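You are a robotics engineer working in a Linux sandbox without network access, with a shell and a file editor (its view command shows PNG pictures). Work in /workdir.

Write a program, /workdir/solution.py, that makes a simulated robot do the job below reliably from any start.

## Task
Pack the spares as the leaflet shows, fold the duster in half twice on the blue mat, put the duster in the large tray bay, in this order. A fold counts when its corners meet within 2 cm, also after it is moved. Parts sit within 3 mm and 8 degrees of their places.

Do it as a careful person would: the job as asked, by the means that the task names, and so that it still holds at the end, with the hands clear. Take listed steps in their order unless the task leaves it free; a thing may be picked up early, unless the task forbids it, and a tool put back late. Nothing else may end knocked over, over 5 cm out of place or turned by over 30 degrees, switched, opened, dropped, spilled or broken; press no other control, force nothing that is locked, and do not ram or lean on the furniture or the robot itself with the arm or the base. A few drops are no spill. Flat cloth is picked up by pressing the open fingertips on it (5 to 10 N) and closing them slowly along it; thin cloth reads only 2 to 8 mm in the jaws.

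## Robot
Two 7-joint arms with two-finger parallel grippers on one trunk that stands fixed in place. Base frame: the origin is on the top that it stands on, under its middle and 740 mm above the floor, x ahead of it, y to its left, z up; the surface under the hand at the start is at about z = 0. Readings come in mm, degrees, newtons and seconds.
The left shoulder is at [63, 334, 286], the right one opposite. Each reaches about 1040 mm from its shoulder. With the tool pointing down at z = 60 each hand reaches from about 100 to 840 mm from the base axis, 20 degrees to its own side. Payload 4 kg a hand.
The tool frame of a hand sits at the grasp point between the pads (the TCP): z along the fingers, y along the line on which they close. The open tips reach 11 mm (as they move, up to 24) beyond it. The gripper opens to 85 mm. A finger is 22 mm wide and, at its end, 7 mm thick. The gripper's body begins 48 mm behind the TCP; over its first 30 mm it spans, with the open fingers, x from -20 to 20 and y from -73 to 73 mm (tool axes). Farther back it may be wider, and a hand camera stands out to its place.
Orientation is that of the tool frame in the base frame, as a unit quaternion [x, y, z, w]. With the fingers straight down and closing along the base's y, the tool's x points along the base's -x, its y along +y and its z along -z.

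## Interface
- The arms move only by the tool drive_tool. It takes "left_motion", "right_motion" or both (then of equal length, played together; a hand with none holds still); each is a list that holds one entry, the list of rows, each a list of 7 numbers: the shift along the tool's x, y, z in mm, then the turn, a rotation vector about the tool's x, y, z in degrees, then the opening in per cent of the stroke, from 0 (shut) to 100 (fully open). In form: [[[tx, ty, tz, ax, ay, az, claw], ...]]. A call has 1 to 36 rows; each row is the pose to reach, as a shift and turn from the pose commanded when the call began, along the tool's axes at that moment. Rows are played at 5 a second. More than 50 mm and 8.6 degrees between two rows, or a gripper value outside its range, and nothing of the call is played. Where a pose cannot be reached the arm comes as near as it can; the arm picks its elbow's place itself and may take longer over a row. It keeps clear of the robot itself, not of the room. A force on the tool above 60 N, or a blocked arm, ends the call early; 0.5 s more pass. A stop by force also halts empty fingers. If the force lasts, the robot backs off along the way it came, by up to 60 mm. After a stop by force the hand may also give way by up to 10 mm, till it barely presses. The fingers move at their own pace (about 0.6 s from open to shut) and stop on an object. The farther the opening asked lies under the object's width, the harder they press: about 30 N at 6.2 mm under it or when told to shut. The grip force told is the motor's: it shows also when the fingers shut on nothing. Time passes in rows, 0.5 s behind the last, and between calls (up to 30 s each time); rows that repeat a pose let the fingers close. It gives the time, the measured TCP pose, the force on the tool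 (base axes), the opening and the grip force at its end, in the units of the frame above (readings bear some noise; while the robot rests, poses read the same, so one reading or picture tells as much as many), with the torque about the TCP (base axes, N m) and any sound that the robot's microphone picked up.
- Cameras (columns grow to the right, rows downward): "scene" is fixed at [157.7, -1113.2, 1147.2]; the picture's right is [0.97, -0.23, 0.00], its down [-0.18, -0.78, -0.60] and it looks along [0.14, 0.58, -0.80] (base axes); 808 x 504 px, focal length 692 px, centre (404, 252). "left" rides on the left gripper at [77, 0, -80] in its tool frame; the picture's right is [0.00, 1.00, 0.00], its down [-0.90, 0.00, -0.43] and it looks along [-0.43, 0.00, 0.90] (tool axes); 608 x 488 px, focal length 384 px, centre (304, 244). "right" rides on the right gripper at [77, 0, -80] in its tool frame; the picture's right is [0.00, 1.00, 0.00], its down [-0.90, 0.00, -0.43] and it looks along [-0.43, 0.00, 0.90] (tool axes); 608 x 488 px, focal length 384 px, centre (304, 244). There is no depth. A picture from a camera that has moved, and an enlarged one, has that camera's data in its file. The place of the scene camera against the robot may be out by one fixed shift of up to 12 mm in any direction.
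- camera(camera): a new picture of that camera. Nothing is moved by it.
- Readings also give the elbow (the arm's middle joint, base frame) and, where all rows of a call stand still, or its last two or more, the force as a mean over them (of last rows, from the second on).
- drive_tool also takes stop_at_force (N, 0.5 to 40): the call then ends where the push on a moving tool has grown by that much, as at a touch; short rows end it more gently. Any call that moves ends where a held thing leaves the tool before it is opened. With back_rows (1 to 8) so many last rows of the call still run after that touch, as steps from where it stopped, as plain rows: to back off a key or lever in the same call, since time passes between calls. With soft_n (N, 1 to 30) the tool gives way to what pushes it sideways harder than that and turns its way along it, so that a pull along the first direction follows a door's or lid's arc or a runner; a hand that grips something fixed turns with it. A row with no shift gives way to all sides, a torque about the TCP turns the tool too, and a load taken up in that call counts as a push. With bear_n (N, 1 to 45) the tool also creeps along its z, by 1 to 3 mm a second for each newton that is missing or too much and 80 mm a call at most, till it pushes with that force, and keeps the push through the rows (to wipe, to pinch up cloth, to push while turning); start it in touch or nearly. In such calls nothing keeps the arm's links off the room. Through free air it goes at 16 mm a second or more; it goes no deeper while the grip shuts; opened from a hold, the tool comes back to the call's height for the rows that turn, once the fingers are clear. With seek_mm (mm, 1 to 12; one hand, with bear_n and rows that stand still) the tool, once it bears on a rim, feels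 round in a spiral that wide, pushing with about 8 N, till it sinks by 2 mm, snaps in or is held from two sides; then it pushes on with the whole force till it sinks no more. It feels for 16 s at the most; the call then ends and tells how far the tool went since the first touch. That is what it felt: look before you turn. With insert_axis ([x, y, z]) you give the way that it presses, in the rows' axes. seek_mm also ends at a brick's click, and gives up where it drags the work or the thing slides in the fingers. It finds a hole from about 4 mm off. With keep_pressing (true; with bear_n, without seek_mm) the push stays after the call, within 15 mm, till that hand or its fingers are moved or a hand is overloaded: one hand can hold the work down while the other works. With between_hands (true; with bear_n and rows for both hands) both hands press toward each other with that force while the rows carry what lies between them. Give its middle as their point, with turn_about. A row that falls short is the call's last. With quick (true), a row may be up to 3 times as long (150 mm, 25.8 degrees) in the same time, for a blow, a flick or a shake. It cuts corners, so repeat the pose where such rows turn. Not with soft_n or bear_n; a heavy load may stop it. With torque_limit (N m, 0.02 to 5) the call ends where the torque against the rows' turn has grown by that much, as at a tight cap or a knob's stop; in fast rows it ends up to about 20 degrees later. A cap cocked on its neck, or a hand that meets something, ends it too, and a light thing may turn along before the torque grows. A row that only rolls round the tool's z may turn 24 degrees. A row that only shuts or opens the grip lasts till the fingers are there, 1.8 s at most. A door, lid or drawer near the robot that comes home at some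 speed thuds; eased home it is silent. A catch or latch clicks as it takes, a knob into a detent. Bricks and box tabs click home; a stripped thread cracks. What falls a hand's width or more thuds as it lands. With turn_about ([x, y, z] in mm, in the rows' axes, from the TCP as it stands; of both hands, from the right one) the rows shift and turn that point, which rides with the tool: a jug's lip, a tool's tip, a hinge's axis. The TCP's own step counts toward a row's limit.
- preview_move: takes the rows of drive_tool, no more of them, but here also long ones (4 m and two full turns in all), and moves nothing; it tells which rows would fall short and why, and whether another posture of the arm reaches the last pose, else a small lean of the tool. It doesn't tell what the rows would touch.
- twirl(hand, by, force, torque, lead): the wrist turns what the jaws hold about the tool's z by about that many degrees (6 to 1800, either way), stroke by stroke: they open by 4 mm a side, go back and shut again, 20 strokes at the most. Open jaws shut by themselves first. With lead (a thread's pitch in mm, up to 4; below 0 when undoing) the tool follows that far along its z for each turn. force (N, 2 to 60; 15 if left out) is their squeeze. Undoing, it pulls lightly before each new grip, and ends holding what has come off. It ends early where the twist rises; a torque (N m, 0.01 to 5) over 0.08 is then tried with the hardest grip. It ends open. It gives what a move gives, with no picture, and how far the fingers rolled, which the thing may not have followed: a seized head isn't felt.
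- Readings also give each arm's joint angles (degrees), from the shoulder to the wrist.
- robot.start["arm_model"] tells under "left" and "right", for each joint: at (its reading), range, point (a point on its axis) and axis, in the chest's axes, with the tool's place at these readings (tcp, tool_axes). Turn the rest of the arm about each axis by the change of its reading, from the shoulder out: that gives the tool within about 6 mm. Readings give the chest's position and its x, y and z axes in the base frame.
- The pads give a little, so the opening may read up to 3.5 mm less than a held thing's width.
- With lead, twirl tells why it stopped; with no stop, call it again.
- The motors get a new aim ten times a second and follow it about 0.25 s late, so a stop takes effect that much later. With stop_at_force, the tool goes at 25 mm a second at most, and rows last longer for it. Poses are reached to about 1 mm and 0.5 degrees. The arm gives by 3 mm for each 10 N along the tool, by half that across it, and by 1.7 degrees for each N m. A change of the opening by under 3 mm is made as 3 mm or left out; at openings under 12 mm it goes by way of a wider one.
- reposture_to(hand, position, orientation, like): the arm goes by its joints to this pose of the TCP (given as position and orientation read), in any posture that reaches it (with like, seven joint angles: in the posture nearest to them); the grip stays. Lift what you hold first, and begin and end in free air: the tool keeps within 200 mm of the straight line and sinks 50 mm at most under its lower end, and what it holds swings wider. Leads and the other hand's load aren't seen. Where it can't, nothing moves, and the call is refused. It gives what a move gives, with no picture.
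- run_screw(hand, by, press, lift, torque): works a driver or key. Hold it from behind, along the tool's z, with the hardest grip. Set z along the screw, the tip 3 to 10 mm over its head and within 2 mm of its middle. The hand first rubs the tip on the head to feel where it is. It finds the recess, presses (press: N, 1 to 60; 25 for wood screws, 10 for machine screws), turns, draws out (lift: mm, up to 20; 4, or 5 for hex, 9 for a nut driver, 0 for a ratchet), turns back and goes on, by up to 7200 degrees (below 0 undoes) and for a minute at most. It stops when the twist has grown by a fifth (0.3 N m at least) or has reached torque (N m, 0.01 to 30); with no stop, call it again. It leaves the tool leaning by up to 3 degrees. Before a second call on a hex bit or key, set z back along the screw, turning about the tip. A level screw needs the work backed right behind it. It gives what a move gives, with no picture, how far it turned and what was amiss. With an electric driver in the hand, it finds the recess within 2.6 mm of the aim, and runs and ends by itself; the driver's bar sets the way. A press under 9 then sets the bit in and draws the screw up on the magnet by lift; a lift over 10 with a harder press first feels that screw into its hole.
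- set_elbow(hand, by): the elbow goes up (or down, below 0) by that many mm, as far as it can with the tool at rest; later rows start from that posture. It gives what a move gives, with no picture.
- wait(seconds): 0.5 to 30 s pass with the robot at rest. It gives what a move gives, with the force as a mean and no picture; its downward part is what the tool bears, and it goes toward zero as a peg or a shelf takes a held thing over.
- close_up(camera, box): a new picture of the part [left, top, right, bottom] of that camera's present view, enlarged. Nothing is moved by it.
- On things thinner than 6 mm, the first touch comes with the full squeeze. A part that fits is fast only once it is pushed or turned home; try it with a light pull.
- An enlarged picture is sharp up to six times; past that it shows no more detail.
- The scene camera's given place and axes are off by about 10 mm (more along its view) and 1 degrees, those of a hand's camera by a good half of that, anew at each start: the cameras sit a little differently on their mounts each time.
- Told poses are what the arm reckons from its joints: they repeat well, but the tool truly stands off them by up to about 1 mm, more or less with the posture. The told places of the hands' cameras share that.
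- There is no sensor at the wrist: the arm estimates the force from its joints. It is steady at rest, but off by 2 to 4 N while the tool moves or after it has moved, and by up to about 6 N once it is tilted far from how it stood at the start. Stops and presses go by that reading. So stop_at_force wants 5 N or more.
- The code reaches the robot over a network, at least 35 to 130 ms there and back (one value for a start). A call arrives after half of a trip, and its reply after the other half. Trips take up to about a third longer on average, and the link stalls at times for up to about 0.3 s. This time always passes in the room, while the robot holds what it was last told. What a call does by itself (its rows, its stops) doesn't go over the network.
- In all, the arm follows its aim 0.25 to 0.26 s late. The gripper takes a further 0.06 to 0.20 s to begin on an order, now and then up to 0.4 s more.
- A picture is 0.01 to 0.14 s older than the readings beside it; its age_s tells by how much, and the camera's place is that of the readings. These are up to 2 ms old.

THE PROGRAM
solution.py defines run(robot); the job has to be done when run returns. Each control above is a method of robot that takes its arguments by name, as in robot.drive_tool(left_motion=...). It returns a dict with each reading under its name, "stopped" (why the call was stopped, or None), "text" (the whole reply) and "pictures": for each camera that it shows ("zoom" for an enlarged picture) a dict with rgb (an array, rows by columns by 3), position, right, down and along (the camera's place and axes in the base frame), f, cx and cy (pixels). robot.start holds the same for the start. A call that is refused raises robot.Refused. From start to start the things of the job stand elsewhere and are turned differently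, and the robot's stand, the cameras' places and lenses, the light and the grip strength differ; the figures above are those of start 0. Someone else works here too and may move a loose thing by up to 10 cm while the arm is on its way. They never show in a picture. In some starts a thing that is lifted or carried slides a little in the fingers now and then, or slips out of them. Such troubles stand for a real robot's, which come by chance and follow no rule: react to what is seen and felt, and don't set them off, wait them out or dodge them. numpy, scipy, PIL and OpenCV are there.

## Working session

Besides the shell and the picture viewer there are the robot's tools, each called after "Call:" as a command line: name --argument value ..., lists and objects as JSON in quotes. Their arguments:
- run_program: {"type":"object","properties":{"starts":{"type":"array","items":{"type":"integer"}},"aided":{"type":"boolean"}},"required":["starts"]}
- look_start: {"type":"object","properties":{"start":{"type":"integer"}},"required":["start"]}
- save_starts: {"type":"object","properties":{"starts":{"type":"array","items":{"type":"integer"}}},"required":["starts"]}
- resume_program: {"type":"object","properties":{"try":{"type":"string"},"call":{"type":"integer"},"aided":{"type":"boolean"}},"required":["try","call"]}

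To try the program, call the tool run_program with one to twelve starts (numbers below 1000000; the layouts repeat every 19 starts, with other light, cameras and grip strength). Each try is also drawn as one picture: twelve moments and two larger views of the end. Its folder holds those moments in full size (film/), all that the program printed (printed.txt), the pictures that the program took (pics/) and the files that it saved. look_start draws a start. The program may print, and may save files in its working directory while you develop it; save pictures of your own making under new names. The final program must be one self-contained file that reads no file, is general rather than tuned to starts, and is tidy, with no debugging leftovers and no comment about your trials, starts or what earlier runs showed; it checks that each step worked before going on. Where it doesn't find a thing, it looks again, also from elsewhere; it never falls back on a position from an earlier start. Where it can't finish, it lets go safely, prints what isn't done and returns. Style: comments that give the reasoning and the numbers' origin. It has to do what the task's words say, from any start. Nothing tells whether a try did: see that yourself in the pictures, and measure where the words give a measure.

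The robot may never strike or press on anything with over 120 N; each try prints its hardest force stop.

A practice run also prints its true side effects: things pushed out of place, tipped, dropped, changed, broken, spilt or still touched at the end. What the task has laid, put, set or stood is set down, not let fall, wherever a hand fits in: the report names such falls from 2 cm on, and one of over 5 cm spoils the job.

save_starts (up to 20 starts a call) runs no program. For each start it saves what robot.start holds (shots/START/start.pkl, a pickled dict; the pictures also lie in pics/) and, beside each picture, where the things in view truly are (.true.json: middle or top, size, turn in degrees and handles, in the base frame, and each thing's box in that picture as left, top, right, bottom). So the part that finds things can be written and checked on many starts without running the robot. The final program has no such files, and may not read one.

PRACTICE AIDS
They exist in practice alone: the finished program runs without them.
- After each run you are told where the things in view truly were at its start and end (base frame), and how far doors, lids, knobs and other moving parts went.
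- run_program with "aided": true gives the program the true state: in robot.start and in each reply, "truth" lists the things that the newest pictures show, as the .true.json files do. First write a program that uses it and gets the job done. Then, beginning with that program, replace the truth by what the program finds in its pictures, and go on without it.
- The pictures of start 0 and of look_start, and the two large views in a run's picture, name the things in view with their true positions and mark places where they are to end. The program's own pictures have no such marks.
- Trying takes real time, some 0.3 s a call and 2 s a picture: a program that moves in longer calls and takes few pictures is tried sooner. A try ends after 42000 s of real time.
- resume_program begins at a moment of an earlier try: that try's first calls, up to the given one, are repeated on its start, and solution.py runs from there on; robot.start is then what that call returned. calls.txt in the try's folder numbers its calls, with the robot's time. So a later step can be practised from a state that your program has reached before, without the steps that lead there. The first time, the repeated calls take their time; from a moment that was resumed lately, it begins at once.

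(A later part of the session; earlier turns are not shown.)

Call:
run_program --starts '[56,57,58,59,60,61,62,63,64,65,66,67]' --aided true

```text
start 56: the program ran to its end; ended at 417 s after 260 calls; force stops 0; side effects: none; picture: runs/191_start56/film.png
truly, at the start (base frame, mm): spares tray middle [354.0, -403.0, 12.0], turned -45.0 degrees; red wire nozzle middle [574.0, -561.0, 23.0], turned -42.0 degrees; yellow wire nozzle middle [394.0, -611.0, 23.0], turned -33.0 degrees; green wire nozzle middle [541.0, -606.0, 23.0], turned -32.0 degrees; spare sensor middle [604.0, -425.0, 23.0], turned -52.0 degrees; oil dropper middle [635.0, -475.0, 37.0], turned -31.0 degrees; grease pot middle [485.0, -641.0, 16.0], turned -74.0 degrees; test wire spool middle [503.0, -471.0, 17.0], turned -49.0 degrees; fuse pack middle [452.0, -533.0, 16.0], turned -23.0 degrees; duster middle [148.0, -157.0, 23.0], its own corners [[51.0, -182.0, 16.0], [137.0, -205.0, 5.0], [158.0, -205.0, 18.0], [185.0, -83.0, 4.0]], 24% lying open; blue mat top [124.0, -166.0, 3.0], turned -45.0 degrees; large tray bay top [309.0, -448.0, 4.0], turned -45.0 degrees; leaflet middle [594.0, -119.0, 133.0], turned -36.0 degrees
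truly, at the end (base frame, mm): spares tray middle [409.0, -413.0, 12.0], turned -77.0 degrees; red wire nozzle middle [574.0, -561.0, 23.0], turned -42.0 degrees; yellow wire nozzle middle [394.0, -611.0, 23.0], turned -33.0 degrees; green wire nozzle middle [541.0, -606.0, 23.0], turned -32.0 degrees; spare sensor middle [604.0, -425.0, 23.0], turned -52.0 degrees; oil dropper middle [413.0, -420.0, 19.0], turned -164.0 degrees; grease pot middle [485.0, -641.0, 16.0], turned -74.0 degrees; test wire spool middle [518.0, -522.0, 17.0], turned -38.0 degrees; fuse pack middle [453.0, -539.0, 16.0], turned -16.0 degrees; duster middle [148.0, -157.0, 23.0], its own corners [[51.0, -182.0, 16.0], [137.0, -205.0, 5.0], [158.0, -205.0, 18.0], [185.0, -83.0, 4.0]], 24% lying open; blue mat top [124.0, -166.0, 3.0], turned -45.0 degrees; large tray bay top [348.0, -427.0, 4.0], turned -77.0 degrees
Not done: the spares are not packed, and the duster is not folded or put away (the oil dropper could not be packed).

start 57: the program ran to its end; ended at 134 s after 81 calls; force stops 0; side effects: none; picture: runs/191_start57/film.png
truly, at the start (base frame, mm): spares tray middle [389.0, -438.0, 12.0], turned -45.0 degrees; red wire nozzle middle [608.0, -462.0, 23.0], turned -26.0 degrees; yellow wire nozzle middle [434.0, -600.0, 23.0], turned -18.0 degrees; green wire nozzle middle [576.0, -572.0, 23.0], turned -57.0 degrees; spare sensor middle [660.0, -409.0, 23.0], turned -68.0 degrees; oil dropper middle [600.0, -630.0, 37.0], turned -82.0 degrees; grease pot middle [521.0, -691.0, 16.0], turned -14.0 degrees; test wire spool middle [541.0, -516.0, 17.0], turned -57.0 degrees; fuse pack middle [497.0, -552.0, 16.0], turned -34.0 degrees; duster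 middle [184.0, -192.0, 23.0], its own corners [[86.0, -217.0, 16.0], [173.0, -241.0, 5.0], [193.0, -240.0, 18.0], [220.0, -118.0, 4.0]], 24% lying open; blue mat top [159.0, -202.0, 3.0], turned -45.0 degrees; large tray bay top [344.0, -483.0, 4.0], turned -45.0 degrees; leaflet middle [567.0, -94.0, 133.0], turned -63.0 degrees
truly, at the end (base frame, mm): spares tray middle [389.0, -438.0, 12.0], turned -45.0 degrees; red wire nozzle middle [608.0, -462.0, 23.0], turned -26.0 degrees; yellow wire nozzle middle [434.0, -600.0, 23.0], turned -18.0 degrees; green wire nozzle middle [576.0, -572.0, 23.0], turned -57.0 degrees; spare sensor middle [660.0, -409.0, 23.0], turned -68.0 degrees; oil dropper middle [412.0, -298.0, 55.0], turned -70.0 degrees; grease pot middle [521.0, -691.0, 16.0], turned -14.0 degrees; test wire spool middle [541.0, -516.0, 17.0], turned -57.0 degrees; fuse pack middle [497.0, -552.0, 16.0], turned -34.0 degrees; duster middle [184.0, -192.0, 23.0], its own corners [[86.0, -217.0, 16.0], [173.0, -241.0, 5.0], [193.0, -240.0, 18.0], [220.0, -118.0, 4.0]], 24% lying open; blue mat top [159.0, -202.0, 3.0], turned -45.0 degrees; large tray bay top [344.0, -483.0, 4.0], turned -45.0 degrees
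Not done: the spares are not packed, and the duster is not folded or put away (the oil dropper was not found).

start 58: the program ran to its end; ended at 1813 s after 922 calls; force stops 0; side effects: none; picture: runs/191_start58/film.png
truly, at the start (base frame, mm): spares tray middle [354.0, -403.0, 12.0], turned -45.0 degrees; red wire nozzle middle [577.0, -396.0, 23.0], turned -83.0 degrees; yellow wire nozzle middle [415.0, -602.0, 23.0], turned -61.0 degrees; green wire nozzle middle [588.0, -547.0, 23.0], turned -43.0 degrees; spare sensor middle [564.0, -450.0, 23.0], turned -37.0 degrees; oil dropper middle [628.0, -462.0, 37.0], turned -27.0 degrees; grease pot middle [480.0, -595.0, 16.0], turned -67.0 degrees; test wire spool middle [499.0, -496.0, 17.0], turned -12.0 degrees; fuse pack middle [359.0, -629.0, 16.0], turned -25.0 degrees; duster middle [148.0, -157.0, 23.0], its own corners [[51.0, -182.0, 16.0], [137.0, -205.0, 5.0], [158.0, -205.0, 18.0], [185.0, -83.0, 4.0]], 24% lying open; blue mat top [124.0, -166.0, 3.0], turned -45.0 degrees; large tray bay top [309.0, -448.0, 4.0], turned -45.0 degrees; leaflet middle [586.0, -112.0, 133.0], turned -34.0 degrees
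truly, at the end (base frame, mm): spares tray middle [352.0, -402.0, 12.0], turned -45.0 degrees; red wire nozzle middle [341.0, -298.0, 27.0], turned -83.0 degrees; yellow wire nozzle middle [380.0, -336.0, 27.0], turned -61.0 degrees; green wire nozzle middle [417.0, -374.0, 27.0], turned 147.0 degrees; spare sensor middle [456.0, -413.0, 27.0], turned -36.0 degrees; oil dropper middle [386.0, -252.0, 41.0], turned -27.0 degrees; grease pot middle [424.0, -291.0, 20.0], turned -45.0 degrees; test wire spool middle [462.0, -329.0, 21.0], turned -24.0 degrees; fuse pack middle [501.0, -367.0, 20.0], turned -45.0 degrees; duster middle [193.0, -137.0, 6.0], its own corners [[192.0, -328.0, 4.0], [33.0, -138.0, 4.0], [190.0, 52.0, 6.0], [360.0, -128.0, 4.0]], 92% lying open; blue mat top [124.0, -166.0, 3.0], turned -45.0 degrees; large tray bay top [308.0, -447.0, 4.0], turned -45.0 degrees
Not done: the duster is not folded and put away (the duster could not be spread flat).

start 59: the program ran to its end; ended at 1299 s after 658 calls; force stops 0; side effects: none; picture: runs/191_start59/film.png
truly, at the start (base frame, mm): spares tray middle [389.0, -438.0, 12.0], turned -45.0 degrees; red wire nozzle middle [576.0, -645.0, 23.0], turned -29.0 degrees; yellow wire nozzle middle [417.0, -675.0, 23.0], turned -8.0 degrees; green wire nozzle middle [534.0, -682.0, 23.0], turned -29.0 degrees; spare sensor middle [574.0, -487.0, 23.0], turned -34.0 degrees; oil dropper middle [662.0, -529.0, 37.0], turned -29.0 degrees; grease pot middle [477.0, -666.0, 16.0], turned -54.0 degrees; test wire spool middle [530.0, -533.0, 17.0], turned -51.0 degrees; fuse pack middle [506.0, -614.0, 16.0], turned -10.0 degrees; duster middle [184.0, -192.0, 23.0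], its own corners [[86.0, -217.0, 16.0], [173.0, -241.0, 5.0], [193.0, -240.0, 18.0], [220.0, -118.0, 4.0]], 24% lying open; blue mat top [159.0, -201.0, 3.0], turned -45.0 degrees; large tray bay top [344.0, -483.0, 4.0], turned -45.0 degrees; leaflet middle [563.0, -163.0, 133.0], turned -52.0 degrees
truly, at the end (base frame, mm): spares tray middle [388.0, -437.0, 12.0], turned -45.0 degrees; red wire nozzle middle [376.0, -333.0, 27.0], turned -29.0 degrees; yellow wire nozzle middle [414.0, -371.0, 27.0], turned -7.0 degrees; green wire nozzle middle [453.0, -409.0, 27.0], turned -30.0 degrees; spare sensor middle [492.0, -448.0, 27.0], turned -34.0 degrees; oil dropper middle [421.0, -288.0, 41.0], turned -29.0 degrees; grease pot middle [460.0, -325.0, 20.0], turned -45.0 degrees; test wire spool middle [498.0, -363.0, 21.0], turned -51.0 degrees; fuse pack middle [536.0, -401.0, 20.0], turned 135.0 degrees; duster middle [358.0, -498.0, 10.0], its own corners [[358.0, -408.0, 20.0], [355.0, -412.0, 19.0], [349.0, -409.0, 5.0], [358.0, -419.0, 25.0]], 24% lying open; blue mat top [159.0, -201.0, 3.0], turned -45.0 degrees; large tray bay top [344.0, -482.0, 4.0], turned -45.0 degrees; leaflet middle [563.0, -163.0, 133.0], turned -52.0 degrees
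Not done: the duster is not folded and put away (the duster does not lie in the bay with its corners together).

start 60: the program ran to its end; ended at 843 s after 510 calls; force stops 0; side effects: none; picture: runs/191_start60/film.png
truly, at the start (base frame, mm): spares tray middle [389.0, -438.0, 12.0], turned -45.0 degrees; red wire nozzle middle [581.0, -627.0, 23.0], turned -62.0 degrees; yellow wire nozzle middle [387.0, -651.0, 23.0], turned -61.0 degrees; green wire nozzle middle [572.0, -583.0, 23.0], turned -32.0 degrees; spare sensor middle [640.0, -463.0, 23.0], turned -20.0 degrees; oil dropper middle [648.0, -558.0, 37.0], turned -32.0 degrees; grease pot middle [454.0, -704.0, 16.0], turned -15.0 degrees; test wire spool middle [543.0, -535.0, 17.0], turned -78.0 degrees; fuse pack middle [472.0, -638.0, 16.0], turned -56.0 degrees; duster middle [184.0, -192.0, 23.0], its own corners [[86.0, -217.0, 16.0], [173.0, -241.0, 5.0], [193.0, -240.0, 18.0], [220.0, -118.0, 4.0]], 24% lying open; blue mat top [159.0, -201.0, 3.0], turned -45.0 degrees; large tray bay top [344.0, -483.0, 4.0], turned -45.0 degrees; leaflet middle [614.0, -139.0, 133.0], turned -54.0 degrees
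truly, at the end (base frame, mm): spares tray middle [389.0, -438.0, 12.0], turned -45.0 degrees; red wire nozzle middle [377.0, -335.0, 27.0], turned -61.0 degrees; yellow wire nozzle middle [415.0, -372.0, 27.0], turned -60.0 degrees; green wire nozzle middle [454.0, -411.0, 27.0], turned -32.0 degrees; spare sensor middle [492.0, -448.0, 27.0], turned -21.0 degrees; oil dropper middle [423.0, -289.0, 41.0], turned -32.0 degrees; grease pot middle [461.0, -327.0, 20.0], turned 136.0 degrees; test wire spool middle [499.0, -365.0, 21.0], turned -78.0 degrees; fuse pack middle [537.0, -403.0, 20.0], turned -45.0 degrees; duster middle [374.0, -511.0, 10.0], its own corners [[380.0, -425.0, 13.0], [379.0, -432.0, 18.0], [369.0, -415.0, 7.0], [371.0, -417.0, 9.0]], 24% lying open; blue mat top [159.0, -201.0, 3.0], turned -45.0 degrees; large tray bay top [344.0, -483.0, 4.0], turned -45.0 degrees
Done: the spares are packed, and the folded duster lies in the bay.

start 61: the program ran to its end; ended at 124 s after 85 calls; force stops 0; side effects: none; picture: runs/191_start61/film.png
truly, at the start (base frame, mm): spares tray middle [354.0, -403.0, 12.0], turned -45.0 degrees; red wire nozzle middle [575.0, -557.0, 23.0], turned -39.0 degrees; yellow wire nozzle middle [421.0, -592.0, 23.0], turned -28.0 degrees; green wire nozzle middle [384.0, -618.0, 23.0], turned -31.0 degrees; spare sensor middle [600.0, -439.0, 23.0], turned -41.0 degrees; oil dropper middle [596.0, -509.0, 37.0], turned -61.0 degrees; grease pot middle [436.0, -653.0, 16.0], turned -18.0 degrees; test wire spool middle [504.0, -490.0, 17.0], turned -46.0 degrees; fuse pack middle [447.0, -523.0, 16.0], turned -40.0 degrees; duster middle [148.0, -157.0, 23.0], its own corners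 [[51.0, -182.0, 16.0], [137.0, -205.0, 5.0], [158.0, -205.0, 18.0], [185.0, -83.0, 4.0]], 24% lying open; blue mat top [124.0, -166.0, 3.0], turned -45.0 degrees; large tray bay top [309.0, -448.0, 4.0], turned -45.0 degrees; leaflet middle [580.0, -166.0, 133.0], turned -54.0 degrees
truly, at the end (base frame, mm): spares tray middle [354.0, -403.0, 12.0], turned -45.0 degrees; red wire nozzle middle [575.0, -557.0, 23.0], turned -39.0 degrees; yellow wire nozzle middle [421.0, -592.0, 23.0], turned -28.0 degrees; green wire nozzle middle [384.0, -618.0, 23.0], turned -31.0 degrees; spare sensor middle [600.0, -439.0, 23.0], turned -41.0 degrees; oil dropper middle [451.0, -212.0, 15.0], turned 146.0 degrees; grease pot middle [436.0, -653.0, 16.0], turned -18.0 degrees; test wire spool middle [504.0, -490.0, 17.0], turned -46.0 degrees; fuse pack middle [447.0, -523.0, 16.0], turned -40.0 degrees; duster middle [148.0, -157.0, 23.0], its own corners [[51.0, -182.0, 16.0], [137.0, -205.0, 5.0], [158.0, -205.0, 18.0], [185.0, -83.0, 4.0]], 24% lying open; blue mat top [124.0, -166.0, 3.0], turned -45.0 degrees; large tray bay top [309.0, -448.0, 4.0], turned -45.0 degrees; leaflet middle [580.0, -166.0, 133.0], turned -54.0 degrees
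Not done: the spares are not packed, and the duster is not folded or put away (the oil dropper was not found).

start 62: the program ran to its end; ended at 781 s after 419 calls; force stops 0; side effects: none; picture: runs/191_start62/film.png
truly, at the start (base frame, mm): spares tray middle [389.0, -438.0, 12.0], turned -45.0 degrees; red wire nozzle middle [598.0, -586.0, 23.0], turned -48.0 degrees; yellow wire nozzle middle [369.0, -655.0, 23.0], turned -57.0 degrees; green wire nozzle middle [518.0, -644.0, 23.0], turned -29.0 degrees; spare sensor middle [606.0, -453.0, 23.0], turned -54.0 degrees; oil dropper middle [685.0, -488.0, 37.0], turned -16.0 degrees; grease pot middle [466.0, -682.0, 16.0], turned -34.0 degrees; test wire spool middle [532.0, -559.0, 17.0], turned -41.0 degrees; fuse pack middle [566.0, -499.0, 16.0], turned -11.0 degrees; duster middle [184.0, -192.0, 23.0], its own corners [[86.0, -217.0, 16.0], [173.0, -241.0, 5.0], [193.0, -240.0, 18.0], [220.0, -118.0, 4.0]], 24% lying open; blue mat top [159.0, -201.0, 3.0], turned -45.0 degrees; large tray bay top [344.0, -483.0, 4.0], turned -45.0 degrees; leaflet middle [588.0, -138.0, 133.0], turned -33.0 degrees
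truly, at the end (base frame, mm): spares tray middle [384.0, -440.0, 12.0], turned -47.0 degrees; red wire nozzle middle [377.0, -335.0, 27.0], turned -48.0 degrees; yellow wire nozzle middle [414.0, -375.0, 27.0], turned -57.0 degrees; green wire nozzle middle [450.0, -414.0, 27.0], turned -29.0 degrees; spare sensor middle [488.0, -455.0, 27.0], turned -54.0 degrees; oil dropper middle [424.0, -293.0, 41.0], turned -15.0 degrees; grease pot middle [460.0, -331.0, 20.0], turned -46.0 degrees; test wire spool middle [498.0, -370.0, 21.0], turned -40.0 degrees; fuse pack middle [535.0, -410.0, 20.0], turned 133.0 degrees; duster middle [239.0, -165.0, 7.0], its own corners [[371.0, -236.0, 12.0], [194.0, -34.0, 11.0], [184.0, -20.0, 4.0], [375.0, -206.0, 4.0]], 49% lying open; blue mat top [159.0, -201.0, 3.0], turned -45.0 degrees; large tray bay top [338.0, -483.0, 4.0], turned -47.0 degrees; leaflet middle [588.0, -138.0, 133.0], turned -33.0 degrees
Not done: the duster is not folded and put away (the duster does not lie in the bay with its corners together).

start 63: the program ran to its end; ended at 1303 s after 663 calls; force stops 0; side effects: none; picture: runs/191_start63/film.png
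truly, at the start (base frame, mm): spares tray middle [389.0, -438.0, 12.0], turned -45.0 degrees; red wire nozzle middle [615.0, -474.0, 23.0], turned -31.0 degrees; yellow wire nozzle middle [413.0, -666.0, 23.0], turned -77.0 degrees; green wire nozzle middle [561.0, -465.0, 23.0], turned -75.0 degrees; spare sensor middle [615.0, -416.0, 23.0], turned -34.0 degrees; oil dropper middle [577.0, -654.0, 37.0], turned -20.0 degrees; grease pot middle [475.0, -701.0, 16.0], turned -46.0 degrees; test wire spool middle [552.0, -525.0, 17.0], turned -35.0 degrees; fuse pack middle [452.0, -638.0, 16.0], turned -69.0 degrees; duster middle [184.0, -192.0, 23.0], its own corners [[86.0, -217.0, 16.0], [173.0, -241.0, 5.0], [193.0, -240.0, 18.0], [220.0, -118.0, 4.0]], 24% lying open; blue mat top [159.0, -201.0, 3.0], turned -45.0 degrees; large tray bay top [344.0, -483.0, 4.0], turned -45.0 degrees; leaflet middle [606.0, -135.0, 133.0], turned -55.0 degrees
truly, at the end (base frame, mm): spares tray middle [384.0, -440.0, 12.0], turned -45.0 degrees; red wire nozzle middle [374.0, -336.0, 27.0], turned -32.0 degrees; yellow wire nozzle middle [412.0, -373.0, 27.0], turned -77.0 degrees; green wire nozzle middle [451.0, -412.0, 27.0], turned -76.0 degrees; spare sensor middle [488.0, -451.0, 27.0], turned -34.0 degrees; oil dropper middle [418.0, -291.0, 41.0], turned -19.0 degrees; grease pot middle [457.0, -329.0, 20.0], turned -45.0 degrees; test wire spool middle [495.0, -367.0, 21.0], turned -35.0 degrees; fuse pack middle [534.0, -406.0, 20.0], turned -45.0 degrees; duster middle [250.0, -158.0, 8.0], its own corners [[213.0, -12.0, 14.0], [387.0, -220.0, 7.0], [373.0, -194.0, 38.0], [186.0, -24.0, 7.0]], 51% lying open; blue mat top [159.0, -201.0, 3.0], turned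 -45.0 degrees; large tray bay top [339.0, -484.0, 4.0], turned -45.0 degrees
Not done: the duster is not folded and put away (the duster does not lie in the bay with its corners together).

start 64: the program ran to its end; ended at 1044 s after 603 calls; force stops 0; side effects: none; picture: runs/191_start64/film.png
truly, at the start (base frame, mm): spares tray middle [354.0, -403.0, 12.0], turned -45.0 degrees; red wire nozzle middle [575.0, -561.0, 23.0], turned -18.0 degrees; yellow wire nozzle middle [359.0, -650.0, 23.0], turned -48.0 degrees; green wire nozzle middle [539.0, -516.0, 23.0], turned -22.0 degrees; spare sensor middle [571.0, -323.0, 23.0], turned -23.0 degrees; oil dropper middle [484.0, -583.0, 37.0], turned -52.0 degrees; grease pot middle [453.0, -638.0, 16.0], turned -64.0 degrees; test wire spool middle [504.0, -468.0, 17.0], turned -46.0 degrees; fuse pack middle [433.0, -551.0, 16.0], turned -58.0 degrees; duster middle [148.0, -157.0, 23.0], its own corners [[51.0, -182.0, 16.0], [137.0, -205.0, 5.0], [158.0, -205.0, 18.0], [185.0, -83.0, 4.0]], 24% lying open; large tray bay top [309.0, -448.0, 4.0], turned -45.0 degrees; leaflet middle [614.0, -134.0, 133.0], turned -49.0 degrees
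truly, at the end (base frame, mm): spares tray middle [353.0, -403.0, 12.0], turned -45.0 degrees; red wire nozzle middle [341.0, -299.0, 27.0], turned -17.0 degrees; yellow wire nozzle middle [380.0, -337.0, 27.0], turned -48.0 degrees; green wire nozzle middle [419.0, -376.0, 27.0], turned -22.0 degrees; spare sensor middle [457.0, -414.0, 27.0], turned -29.0 degrees; oil dropper middle [387.0, -253.0, 41.0], turned -52.0 degrees; grease pot middle [426.0, -291.0, 20.0], turned -45.0 degrees; test wire spool middle [463.0, -330.0, 21.0], turned -56.0 degrees; fuse pack middle [502.0, -368.0, 20.0], turned -45.0 degrees; duster middle [321.0, -454.0, 9.0], its own corners [[318.0, -361.0, 7.0], [319.0, -360.0, 12.0], [310.0, -369.0, 15.0], [326.0, -375.0, 18.0]], 25% lying open; blue mat top [124.0, -166.0, 3.0], turned -45.0 degrees; large tray bay top [309.0, -448.0, 4.0], turned -45.0 degrees
Done: the spares are packed, and the folded duster lies in the bay.

start 65: the program ran to its end; ended at 1304 s after 683 calls; force stops 0; side effects: none; picture: runs/191_start65/film.png
truly, at the start (base frame, mm): spares tray middle [389.0, -438.0, 12.0], turned -45.0 degrees; red wire nozzle middle [523.0, -565.0, 23.0], turned -50.0 degrees; yellow wire nozzle middle [429.0, -642.0, 23.0], turned -41.0 degrees; green wire nozzle middle [533.0, -613.0, 23.0], turned -33.0 degrees; spare sensor middle [596.0, -472.0, 23.0], turned -55.0 degrees; oil dropper middle [643.0, -579.0, 37.0], turned -14.0 degrees; grease pot middle [456.0, -700.0, 16.0], turned -74.0 degrees; test wire spool middle [551.0, -527.0, 17.0], turned -66.0 degrees; fuse pack middle [458.0, -602.0, 16.0], turned -45.0 degrees; duster middle [184.0, -192.0, 23.0], its own corners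 [[86.0, -217.0, 16.0], [173.0, -241.0, 5.0], [193.0, -240.0, 18.0], [220.0, -118.0, 4.0]], 24% lying open; blue mat top [159.0, -201.0, 3.0], turned -45.0 degrees; large tray bay top [344.0, -483.0, 4.0], turned -45.0 degrees; leaflet middle [577.0, -136.0, 133.0], turned -48.0 degrees
truly, at the end (base frame, mm): spares tray middle [388.0, -439.0, 12.0], turned -45.0 degrees; red wire nozzle middle [376.0, -335.0, 27.0], turned -56.0 degrees; yellow wire nozzle middle [414.0, -373.0, 27.0], turned -41.0 degrees; green wire nozzle middle [453.0, -411.0, 27.0], turned -33.0 degrees; spare sensor middle [491.0, -449.0, 27.0], turned -55.0 degrees; oil dropper middle [421.0, -289.0, 41.0], turned -13.0 degrees; grease pot middle [460.0, -328.0, 20.0], turned -46.0 degrees; test wire spool middle [498.0, -366.0, 21.0], turned -36.0 degrees; fuse pack middle [537.0, -404.0, 20.0], turned -44.0 degrees; duster middle [362.0, -502.0, 10.0], its own corners [[343.0, -407.0, 13.0], [382.0, -435.0, 37.0], [347.0, -443.0, 16.0], [345.0, -407.0, 15.0]], 28% lying open; blue mat top [159.0, -201.0, 3.0], turned -45.0 degrees; large tray bay top [343.0, -483.0, 4.0], turned -45.0 degrees; leaflet middle [577.0, -136.0, 133.0], turned -48.0 degrees
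Not done: the duster is not folded and put away (the duster does not lie in the bay with its corners together).

start 66: the program ran to its end; ended at 1358 s after 673 calls; force stops 0; side effects: none; picture: runs/191_start66/film.png
truly, at the start (base frame, mm): spares tray middle [354.0, -403.0, 12.0], turned -45.0 degrees; red wire nozzle middle [556.0, -579.0, 23.0], turned -59.0 degrees; yellow wire nozzle middle [342.0, -650.0, 23.0], turned -50.0 degrees; green wire nozzle middle [552.0, -517.0, 23.0], turned -19.0 degrees; spare sensor middle [527.0, -463.0, 23.0], turned -31.0 degrees; oil dropper middle [606.0, -474.0, 37.0], turned -43.0 degrees; grease pot middle [410.0, -589.0, 16.0], turned -84.0 degrees; test wire spool middle [490.0, -496.0, 17.0], turned -53.0 degrees; fuse pack middle [462.0, -541.0, 16.0], turned -55.0 degrees; duster middle [148.0, -157.0, 23.0], its own corners [[51.0, -182.0, 16.0], [137.0, -205.0, 5.0], [158.0, -205.0, 18.0], [185.0, -83.0, 4.0]], 24% lying open; blue mat top [124.0, -166.0, 3.0], turned -45.0 degrees; large tray bay top [309.0, -448.0, 4.0], turned -45.0 degrees; leaflet middle [575.0, -81.0, 133.0], turned -63.0 degrees
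truly, at the end (base frame, mm): spares tray middle [353.0, -404.0, 12.0], turned -45.0 degrees; red wire nozzle middle [342.0, -300.0, 27.0], turned -59.0 degrees; yellow wire nozzle middle [380.0, -339.0, 27.0], turned -50.0 degrees; green wire nozzle middle [419.0, -376.0, 27.0], turned -18.0 degrees; spare sensor middle [457.0, -415.0, 27.0], turned -31.0 degrees; oil dropper middle [387.0, -255.0, 41.0], turned -43.0 degrees; grease pot middle [426.0, -293.0, 20.0], turned -45.0 degrees; test wire spool middle [465.0, -332.0, 21.0], turned -3.0 degrees; fuse pack middle [502.0, -369.0, 20.0], turned -44.0 degrees; duster middle [226.0, -73.0, 15.0], its own corners [[240.0, -115.0, 4.0], [154.0, 69.0, 4.0], [129.0, -139.0, 4.0], [353.0, -157.0, 21.0]], 42% lying open; blue mat top [124.0, -166.0, 3.0], turned -45.0 degrees; large tray bay top [309.0, -449.0, 4.0], turned -45.0 degrees
Not done: the duster is not folded and put away (the duster could not be spread flat).

start 67: the program ran to its end; ended at 1126 s after 592 calls; force stops 0; side effects: none; picture: runs/191_start67/film.png
truly, at the start (base frame, mm): spares tray middle [354.0, -403.0, 12.0], turned -45.0 degrees; red wire nozzle middle [553.0, -585.0, 23.0], turned -61.0 degrees; yellow wire nozzle middle [408.0, -583.0, 23.0], turned -62.0 degrees; green wire nozzle middle [376.0, -639.0, 23.0], turned -57.0 degrees; spare sensor middle [549.0, -464.0, 23.0], turned -45.0 degrees; oil dropper middle [599.0, -555.0, 37.0], turned -60.0 degrees; grease pot middle [427.0, -663.0, 16.0], turned -32.0 degrees; test wire spool middle [489.0, -510.0, 17.0], turned -55.0 degrees; fuse pack middle [451.0, -550.0, 16.0], turned -40.0 degrees; duster middle [148.0, -157.0, 23.0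], its own corners [[51.0, -182.0, 16.0], [137.0, -205.0, 5.0], [158.0, -205.0, 18.0], [185.0, -83.0, 4.0]], 24% lying open; blue mat top [124.0, -166.0, 3.0], turned -45.0 degrees; large tray bay top [309.0, -448.0, 4.0], turned -45.0 degrees; leaflet middle [590.0, -187.0, 133.0], turned -44.0 degrees
truly, at the end (base frame, mm): spares tray middle [354.0, -401.0, 12.0], turned -45.0 degrees; red wire nozzle middle [343.0, -296.0, 27.0], turned -61.0 degrees; yellow wire nozzle middle [381.0, -334.0, 27.0], turned -62.0 degrees; green wire nozzle middle [419.0, -372.0, 27.0], turned -57.0 degrees; spare sensor middle [457.0, -411.0, 27.0], turned -44.0 degrees; oil dropper middle [388.0, -250.0, 41.0], turned -60.0 degrees; grease pot middle [427.0, -289.0, 20.0], turned -45.0 degrees; test wire spool middle [465.0, -327.0, 21.0], turned -5.0 degrees; fuse pack middle [503.0, -365.0, 20.0], turned -46.0 degrees; duster middle [198.0, -121.0, 9.0], its own corners [[340.0, -158.0, 17.0], [331.0, -171.0, 17.0], [140.0, 10.0, 12.0], [141.0, -39.0, 4.0]], 45% lying open; blue mat top [124.0, -166.0, 3.0], turned -45.0 degrees; large tray bay top [309.0, -445.0, 4.0], turned -45.0 degrees; leaflet middle [590.0, -187.0, 133.0], turned -44.0 degrees
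Not done: the duster is not folded and put away (the duster does not lie in the bay with its corners together).
```

```bash
cd /workdir; for s in 56 57 61; do echo == $s; cut -c1-170 runs/191_start$s/log.txt | head -70; done
```

```text
== 56
[14] calibrated right [ 5.6 -3.5 -6.8 -0.3 -0.2  1.1] 23 0.1 [ 352.  -401.6    0. ] -45.78
[27] calibrated left [-1.8 -3.8  3.6  0.1 -0.9 -0.1] 229 0.1 [ 122.  -168.4    0. ] -45.03
[30] survey {'oil dr': [634.0, -476.0], 'grease': [482.0, -640.0], 'test w': [503.0, -470.0], 'fuse p': [451.0, -531.0], 'spare ': [604.0, -426.0], 'green ': [539.0, -606
[32]   refit oil dropper [-0.8  1.2] [0.1 0.8 0.3]
[34]   oil dropper seen [1.  1.3 0. ] None 0.89 yaw 134
[36]   oil dropper seen [ 0.3 -0.5  0. ] None 0.91 yaw 134
[39]   gripped 29.6 5.6 [ 0.5 -0.1  0.2]
[40]   MISSED oil dropper None
[43]   refit oil dropper [ 0.  -0.9] [-0.2  0.5 -0. ]
[45]   in seat oil dropper [ 4.2 -4.4] None 0.24
[45]   in seat oil dropper [ 4.2 -4.4] None 0.24
[53]   FOUND oil dropper [249.8 151.2] -0.7 axis [ 0.  0. 10.] 0.8
[53]    paper 0.07 0.3
[57]   oil dropper seen [-0.   0.4  0. ] None 0.89 yaw 134
[59]   oil dropper seen [ 0.  -0.3  0. ] None 0.91 yaw 134
[62]   gripped 29.6 6.4 [ 0.1 -0.2 -0.2]
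[63]   LOST oil dropper [-96.   0.]
[66]   refit oil dropper [-0.1  0.3] [-0.2  0.5  0. ]
[68]   in seat oil dropper [ 4.5 -5. ] None 0.24
[68]   in seat oil dropper [ 4.5 -5. ] None 0.24
[69]   !! heard: thud
[76]   FOUND oil dropper [ 109.1 -147.6] 19.37 axis [-10.   1.  -0.] 0.86
[76]    paper 0.1 3.88
[76]   LAY oil dropper -0.4 [  83.2 -145.7] 25.5 129.87 30.63 44.63
[81]   width 26.9 1.6
[85]   refit oil dropper [-0.2 -0.5] [-0.2  0.5  0. ]
[87]   in seat oil dropper [ 4.3 -4.6] None 0.23
[87]   in seat oil dropper [ 4.3 -4.6] None 0.23
[95]   FOUND oil dropper [ 110.1 -146.2] 18.62 axis [-10.   1.   0.] 0.88
[95]    paper 0.11 3.76
[95]   LAY oil dropper -0.74 [  84.3 -143.6] 25.5 108.89 30.45 51.12
[101]   width 26.9 3.7
[105]   refit oil dropper [-0.2 -1.8] [-0.6  0.1 -0.4]
[107]   in seat oil dropper [ 4.4 -4.6] None 0.24
[107]   in seat oil dropper [ 4.4 -4.6] None 0.24
[115]   FOUND oil dropper [ 103.9 -149.9] 19.24 axis [-9.  4.  0.] 0.83
[115]    paper 0.11 3.9
[115]   LAY oil dropper -0.9 [  80.4 -138.3] 25.5 129.36 30.59 51.26
[120]   width 26.9 1.1
[124]   refit oil dropper [-0.1 -0.6] [-0.5  0.2 -0.3]
[126]   in seat oil dropper [ 4.3 -4.9] None 0.25
[126]   in seat oil dropper [ 4.3 -4.9] None 0.25
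[134]   FOUND oil dropper [ 108.8 -148.8] 19.51 axis [-10.   1.  -0.] 0.85
[134]    paper 0.11 3.99
[134]   LAY oil dropper -0.37 [  78.1 -146.3] 15.45 148.26 30.33 43
[138]   width 37.1 19.6
[142]   refit oil dropper [-6.3  4.1] [1.3 1.8 1.3]
[144]   in seat oil dropper [ 4.1 -4.7] None 0.25
[144]   in seat oil dropper [ 4.1 -4.7] None 0.25
[152]   FOUND oil dropper [ 112.5 -148.3] 19.15 axis [-10.   0.   0.] 0.85
[152]    paper 0.11 3.76
[152]   LAY oil dropper -0.32 [  81.6 -147.8] 15.3 153.64 30.53 43.2
[157]   width 38.2 20.6
[161]   refit oil dropper [-16.    5.1] [2.8 3.4 3. ]
[163]   in seat oil dropper [ 4.3 -4.4] None 0.24
[163]   in seat oil dropper [ 4.3 -4.4] None 0.24
[171]   FOUND oil dropper [ 114.4 -148.5] 18.68 axis [-10.   0.   0.] 0.85
[171]    paper 0.1 3.4
[171]   LAY oil dropper -0.5 [  98.3 -147.5] 14.8 156.63 30.72 43.39
[175]   width 39.8 21.4
[179]   refit oil dropper [-4.6  0.5] [0.8 1.3 0.9]
[181]   in seat oil dropper [ 4.7 -4.4] None 0.23
[181]   in seat oil dropper [ 4.7 -4.4] None 0.23
[189]   FOUND oil dropper [ 116.4 -147.3] 19.4 axis [-10.   0.   0.] 0.83
[189]    paper 0.1 4.39
[189]   LAY oil dropper -0.69 [  90.4 -146.8] 25.5 118.26 30.49 51.16
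[195]   width 28.9 5.9
[199]   refit oil dropper [ 0.3 -2.9] [-0.6  0.2 -0.4]
[201]   in seat oil dropper [ 4.7 -4.6] None 0.24
[201]   in seat oil dropper [ 4.7 -4.6] None 0.24
== 57
[14] calibrated right [-0.4 -2.3 -0.3  0.4  0.7  0.6] 23 0.2 [ 389.8 -438.4    0. ] -44.98
[27] calibrated left [ 5.4  2.3 15.8 -0.4  0.2 -0.1] 238 0.11 [ 160.9 -201.7    0. ] -45.02
[30] survey {'oil dr': [601.0, -630.0], 'grease': [522.0, -691.0], 'test w': [542.0, -517.0], 'fuse p': [499.0, -553.0], 'spare ': [660.0, -411.0], 'green ': [576.0, -573
[32]   refit oil dropper [-0.2  0.3] [0.  0.7 0.2]
[34]   oil dropper seen [ 0.5 -0.7  0. ] None 0.89 yaw 135
[36]   oil dropper seen [-0.2 -0.3  0. ] None 0.91 yaw 135
[41]   gripped 29.6 6.4 [0.7 0.5 0.7]
[42]   LOST oil dropper [-96.   0.]
[45]   refit oil dropper [-0.2 -0.2] [-0.1  0.7  0.1]
[47]   in seat oil dropper [ 6.6 -5.8] None 0.19
[47]   in seat oil dropper [ 6.6 -5.8] None 0.19
[48]   !! heard: thud
[57]   FOUND oil dropper [-3.7 65.3] 65.85 axis [-4.  1. -9.] 0.14
[57]    paper 0.06 4.03
[67]   FOUND oil dropper [-1.  56.2] 65.91 axis [-4.  1. -9.] 0.14
[67]    paper 0.06 5.24
[75]   FOUND oil dropper [-82.5 113.8] 16.14 axis [ 0.  0. 10.] 0.29
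[75]    paper 0.07 17
== 61
[14] calibrated right [ 2.7 -1.9 -2.7 -0.5  0.2  1.4] 23 0.16 [ 353.8 -402.3    0. ] -45.8
[27] calibrated left [-1.6  0.1 -3.6 -0.  -0.1  0.6] 221 0.11 [ 124.5 -168.2    0. ] -45.04
[30] survey {'oil dr': [597.0, -510.0], 'grease': [436.0, -652.0], 'test w': [506.0, -490.0], 'fuse p': [448.0, -522.0], 'spare ': [602.0, -441.0], 'green ': [383.0, -617
[32]   refit oil dropper [-0.7  0.3] [0.1 0.8 0.3]
[34]   oil dropper seen [ 0.  -0.4  0. ] None 0.88 yaw 134
[36]   oil dropper seen [ 0.1 -0.3  0. ] None 0.9 yaw 134
[41]   gripped 29.6 17.4 [ 0.6 -1.1  0.4]
[43]   TRAY MOVED? oil dropper
[45]   !! stopped in row 3 (right hand): the held thing left the tool; the commanded pose is now the measured one heard: thud
[46]   refit oil dropper [-0.   0.1] [-0.1  0.6  0.1]
[47]   LOST oil dropper [-81.2 128.4]
[50]   refit oil dropper [-0.3 -0.3] [-0.1  0.5  0.1]
[52]   in seat oil dropper [ 4.6 -4.8] None 0.24
[52]   in seat oil dropper [ 4.6 -4.8] None 0.24
[60]   FOUND oil dropper [-58.7 164.8] 15.61 axis [-2. 10.  0.] 0.87
[60]    paper 0.27 0.45
[68]   FOUND oil dropper [-16.  70.] 68.05 axis [ -2.  -0. -10.] 0.15
[68]    paper 0.09 3.91
[78]   FOUND oil dropper [-2.3 56.8] 64.19 axis [-4.  1. -9.] 0.18
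[78]    paper 0.09 4
```

```bash
cd /workdir && for d in runs/19[01]_*; do echo $(basename $d) $(grep gripped $d/log.txt | awk '{printf "%s/%s ",$3,$4}'); done; sed -n 36,44p runs/191_start57/calls.txt | cut -c1-400; grep -h "MOVED\|LOST\|MISSED\|RAKE\|seek" runs/191_start{58,59,60,62,63,64,65,66,67}/log.txt | cut -c1-120
```

```text
190_start44 30/17 36/16.4 32.5/17 22/16.8 21.5/16.5 17.5/17.1 17.5/17.2 17.5/17.4
190_start45 29.6/16.9 29.6/17 36/17.3 32.8/17.4 22/17.9 22/17.1 17.9/17.1 17.9/17.1 17.9/17.4
190_start46 29.7/17.5 36/17.9 32.5/18.8 32.9/18.4 22/17.8 21.7/17.6 17.5/18.3
190_start47 30/18.2 35.9/18.5 32.8/18.9 21.8/18.9 21.4/19 17.9/19.1 17.9/18.5 17.6/18.9
190_start48 29.6/18 35.9/17.1 32.9/16.9 21.8/18.1 21.8/17.7 17.8/17.3 18.1/17.1 18.1/17.9
190_start49 29.9/6.1 29.2/5.1 29.2/6.2 29.7/19.6 36.1/20.1 32.9/20.2 22.1/19.6 22.1/20.1 17.9/20.5 17.7/21 17.9/20.8
190_start50 30/17.2 35.9/17.6 32.8/17.2 22.1/17.5 22.1/17.6 17.6/18 17.6/17.9 18.1/17.3
190_start51 30/17.6 36/17.6 32.5/18 22/17.6 22/17.5 21.5/17.4 18/17.5 17.5/17.4 18/17.8
190_start52 29.6/17.5 36.1/18.6 32.7/18.8 32.3/18.4 36.1/19 21.7/17.8 17.9/18.6 17.5/18.3 17.5/18.4
190_start53 29.5/17.8 36/17.8 32.5/17.6 22/17.6 22/17.6 18/18.8 17.5/18.1 17.5/19.6
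190_start54 29.7/16.9 29.7/17.4 36.1/16.9 32.8/16.5 32.5/16.9 22.1/16.9 21.6/16.9 17.9/16.4 17.9/16.9 17.9/16.5
190_start55 29.9/16.9 36.1/17.3 28.8/0 32.9/17.4 22.1/17.3 22.1/17.2 17.7/17 17.9/18 17.9/17.1
191_start56 29.6/5.6 29.6/6.4
191_start57 29.6/6.4
191_start58 29.9/5.8 29.9/21.2 36/21.7 32.8/21.7 22/20.9 21.5/20.7 18/21.5 17.7/21.9 18/22 17.7/21.6
191_start59 29.7/18.2 36/18.4 32.7/18.6 22.1/18.4 21.4/16.9 18.2/18.1 17.5/18.4 18.2/18
191_start60 29.6/5.1 29.6/20.1 35.9/6.2 32.5/20.2 22.1/20.1 22.1/19.4 17.7/5.8 17.7/20.4 17.9/20.7 17.9/21
191_start61 29.6/17.4
191_start62 29.5/17.1 36/18.5 32.8/18.7 22/18.4 21.5/18 18/18 18/18.3 18/19.1
191_start63 30/16.1 35.9/16.7 32.3/20.5 22.1/16.1 21.6/15.7 17.6/16.3 17.6/20.3 17.6/19.9
191_start64 29.6/17 36/17.4 28.7/0.1 32.8/16.9 32.5/17.9 22.3/17.2 22/17.5 18/16.6 18/17.7 18/17.1
191_start65 29.7/18 36.1/17.5 32.5/17.6 22.1/20.6 21.6/17.2 17.9/20.8 17.9/20.1 17.9/20.4 17.6/17.5
191_start66 30/17.3 36/16.7 32.8/17.8 22/16.8 21.6/17.8 18.1/17.7 18.1/17.5 17.6/17
191_start67 29.6/17.7 36/17.5 32.8/18.2 21.9/17.2 21.9/16.9 17.7/17.4 18/17.8 17.7/17.2
36 62.6 s camera
37 63.9 s drive_tool
38 64.7 s drive_tool
39 65.5 s drive_tool
40 68.3 s drive_tool
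41 74.5 s drive_tool
42 78.9 s drive_tool
43 80.7 s drive_tool
44 82.6 s drive_tool
[40]   MISSED oil dropper None
[99]   MOVED test wire spool 100 0.18 [ -8.2 -10.7   0. ]
[188]   LOST green nozzle [257.7  58.9]
[40]   MISSED oil dropper None
[173]   MISSED green nozzle None
[47]   seek -1.6
[73]   seek -0.9
[47]   seek -4.2
[82]   MISSED test wire spool None
[107]   LOST test wire spool [164.4 122.9]
[186]   LOST red nozzle [173.6   3.6]
```

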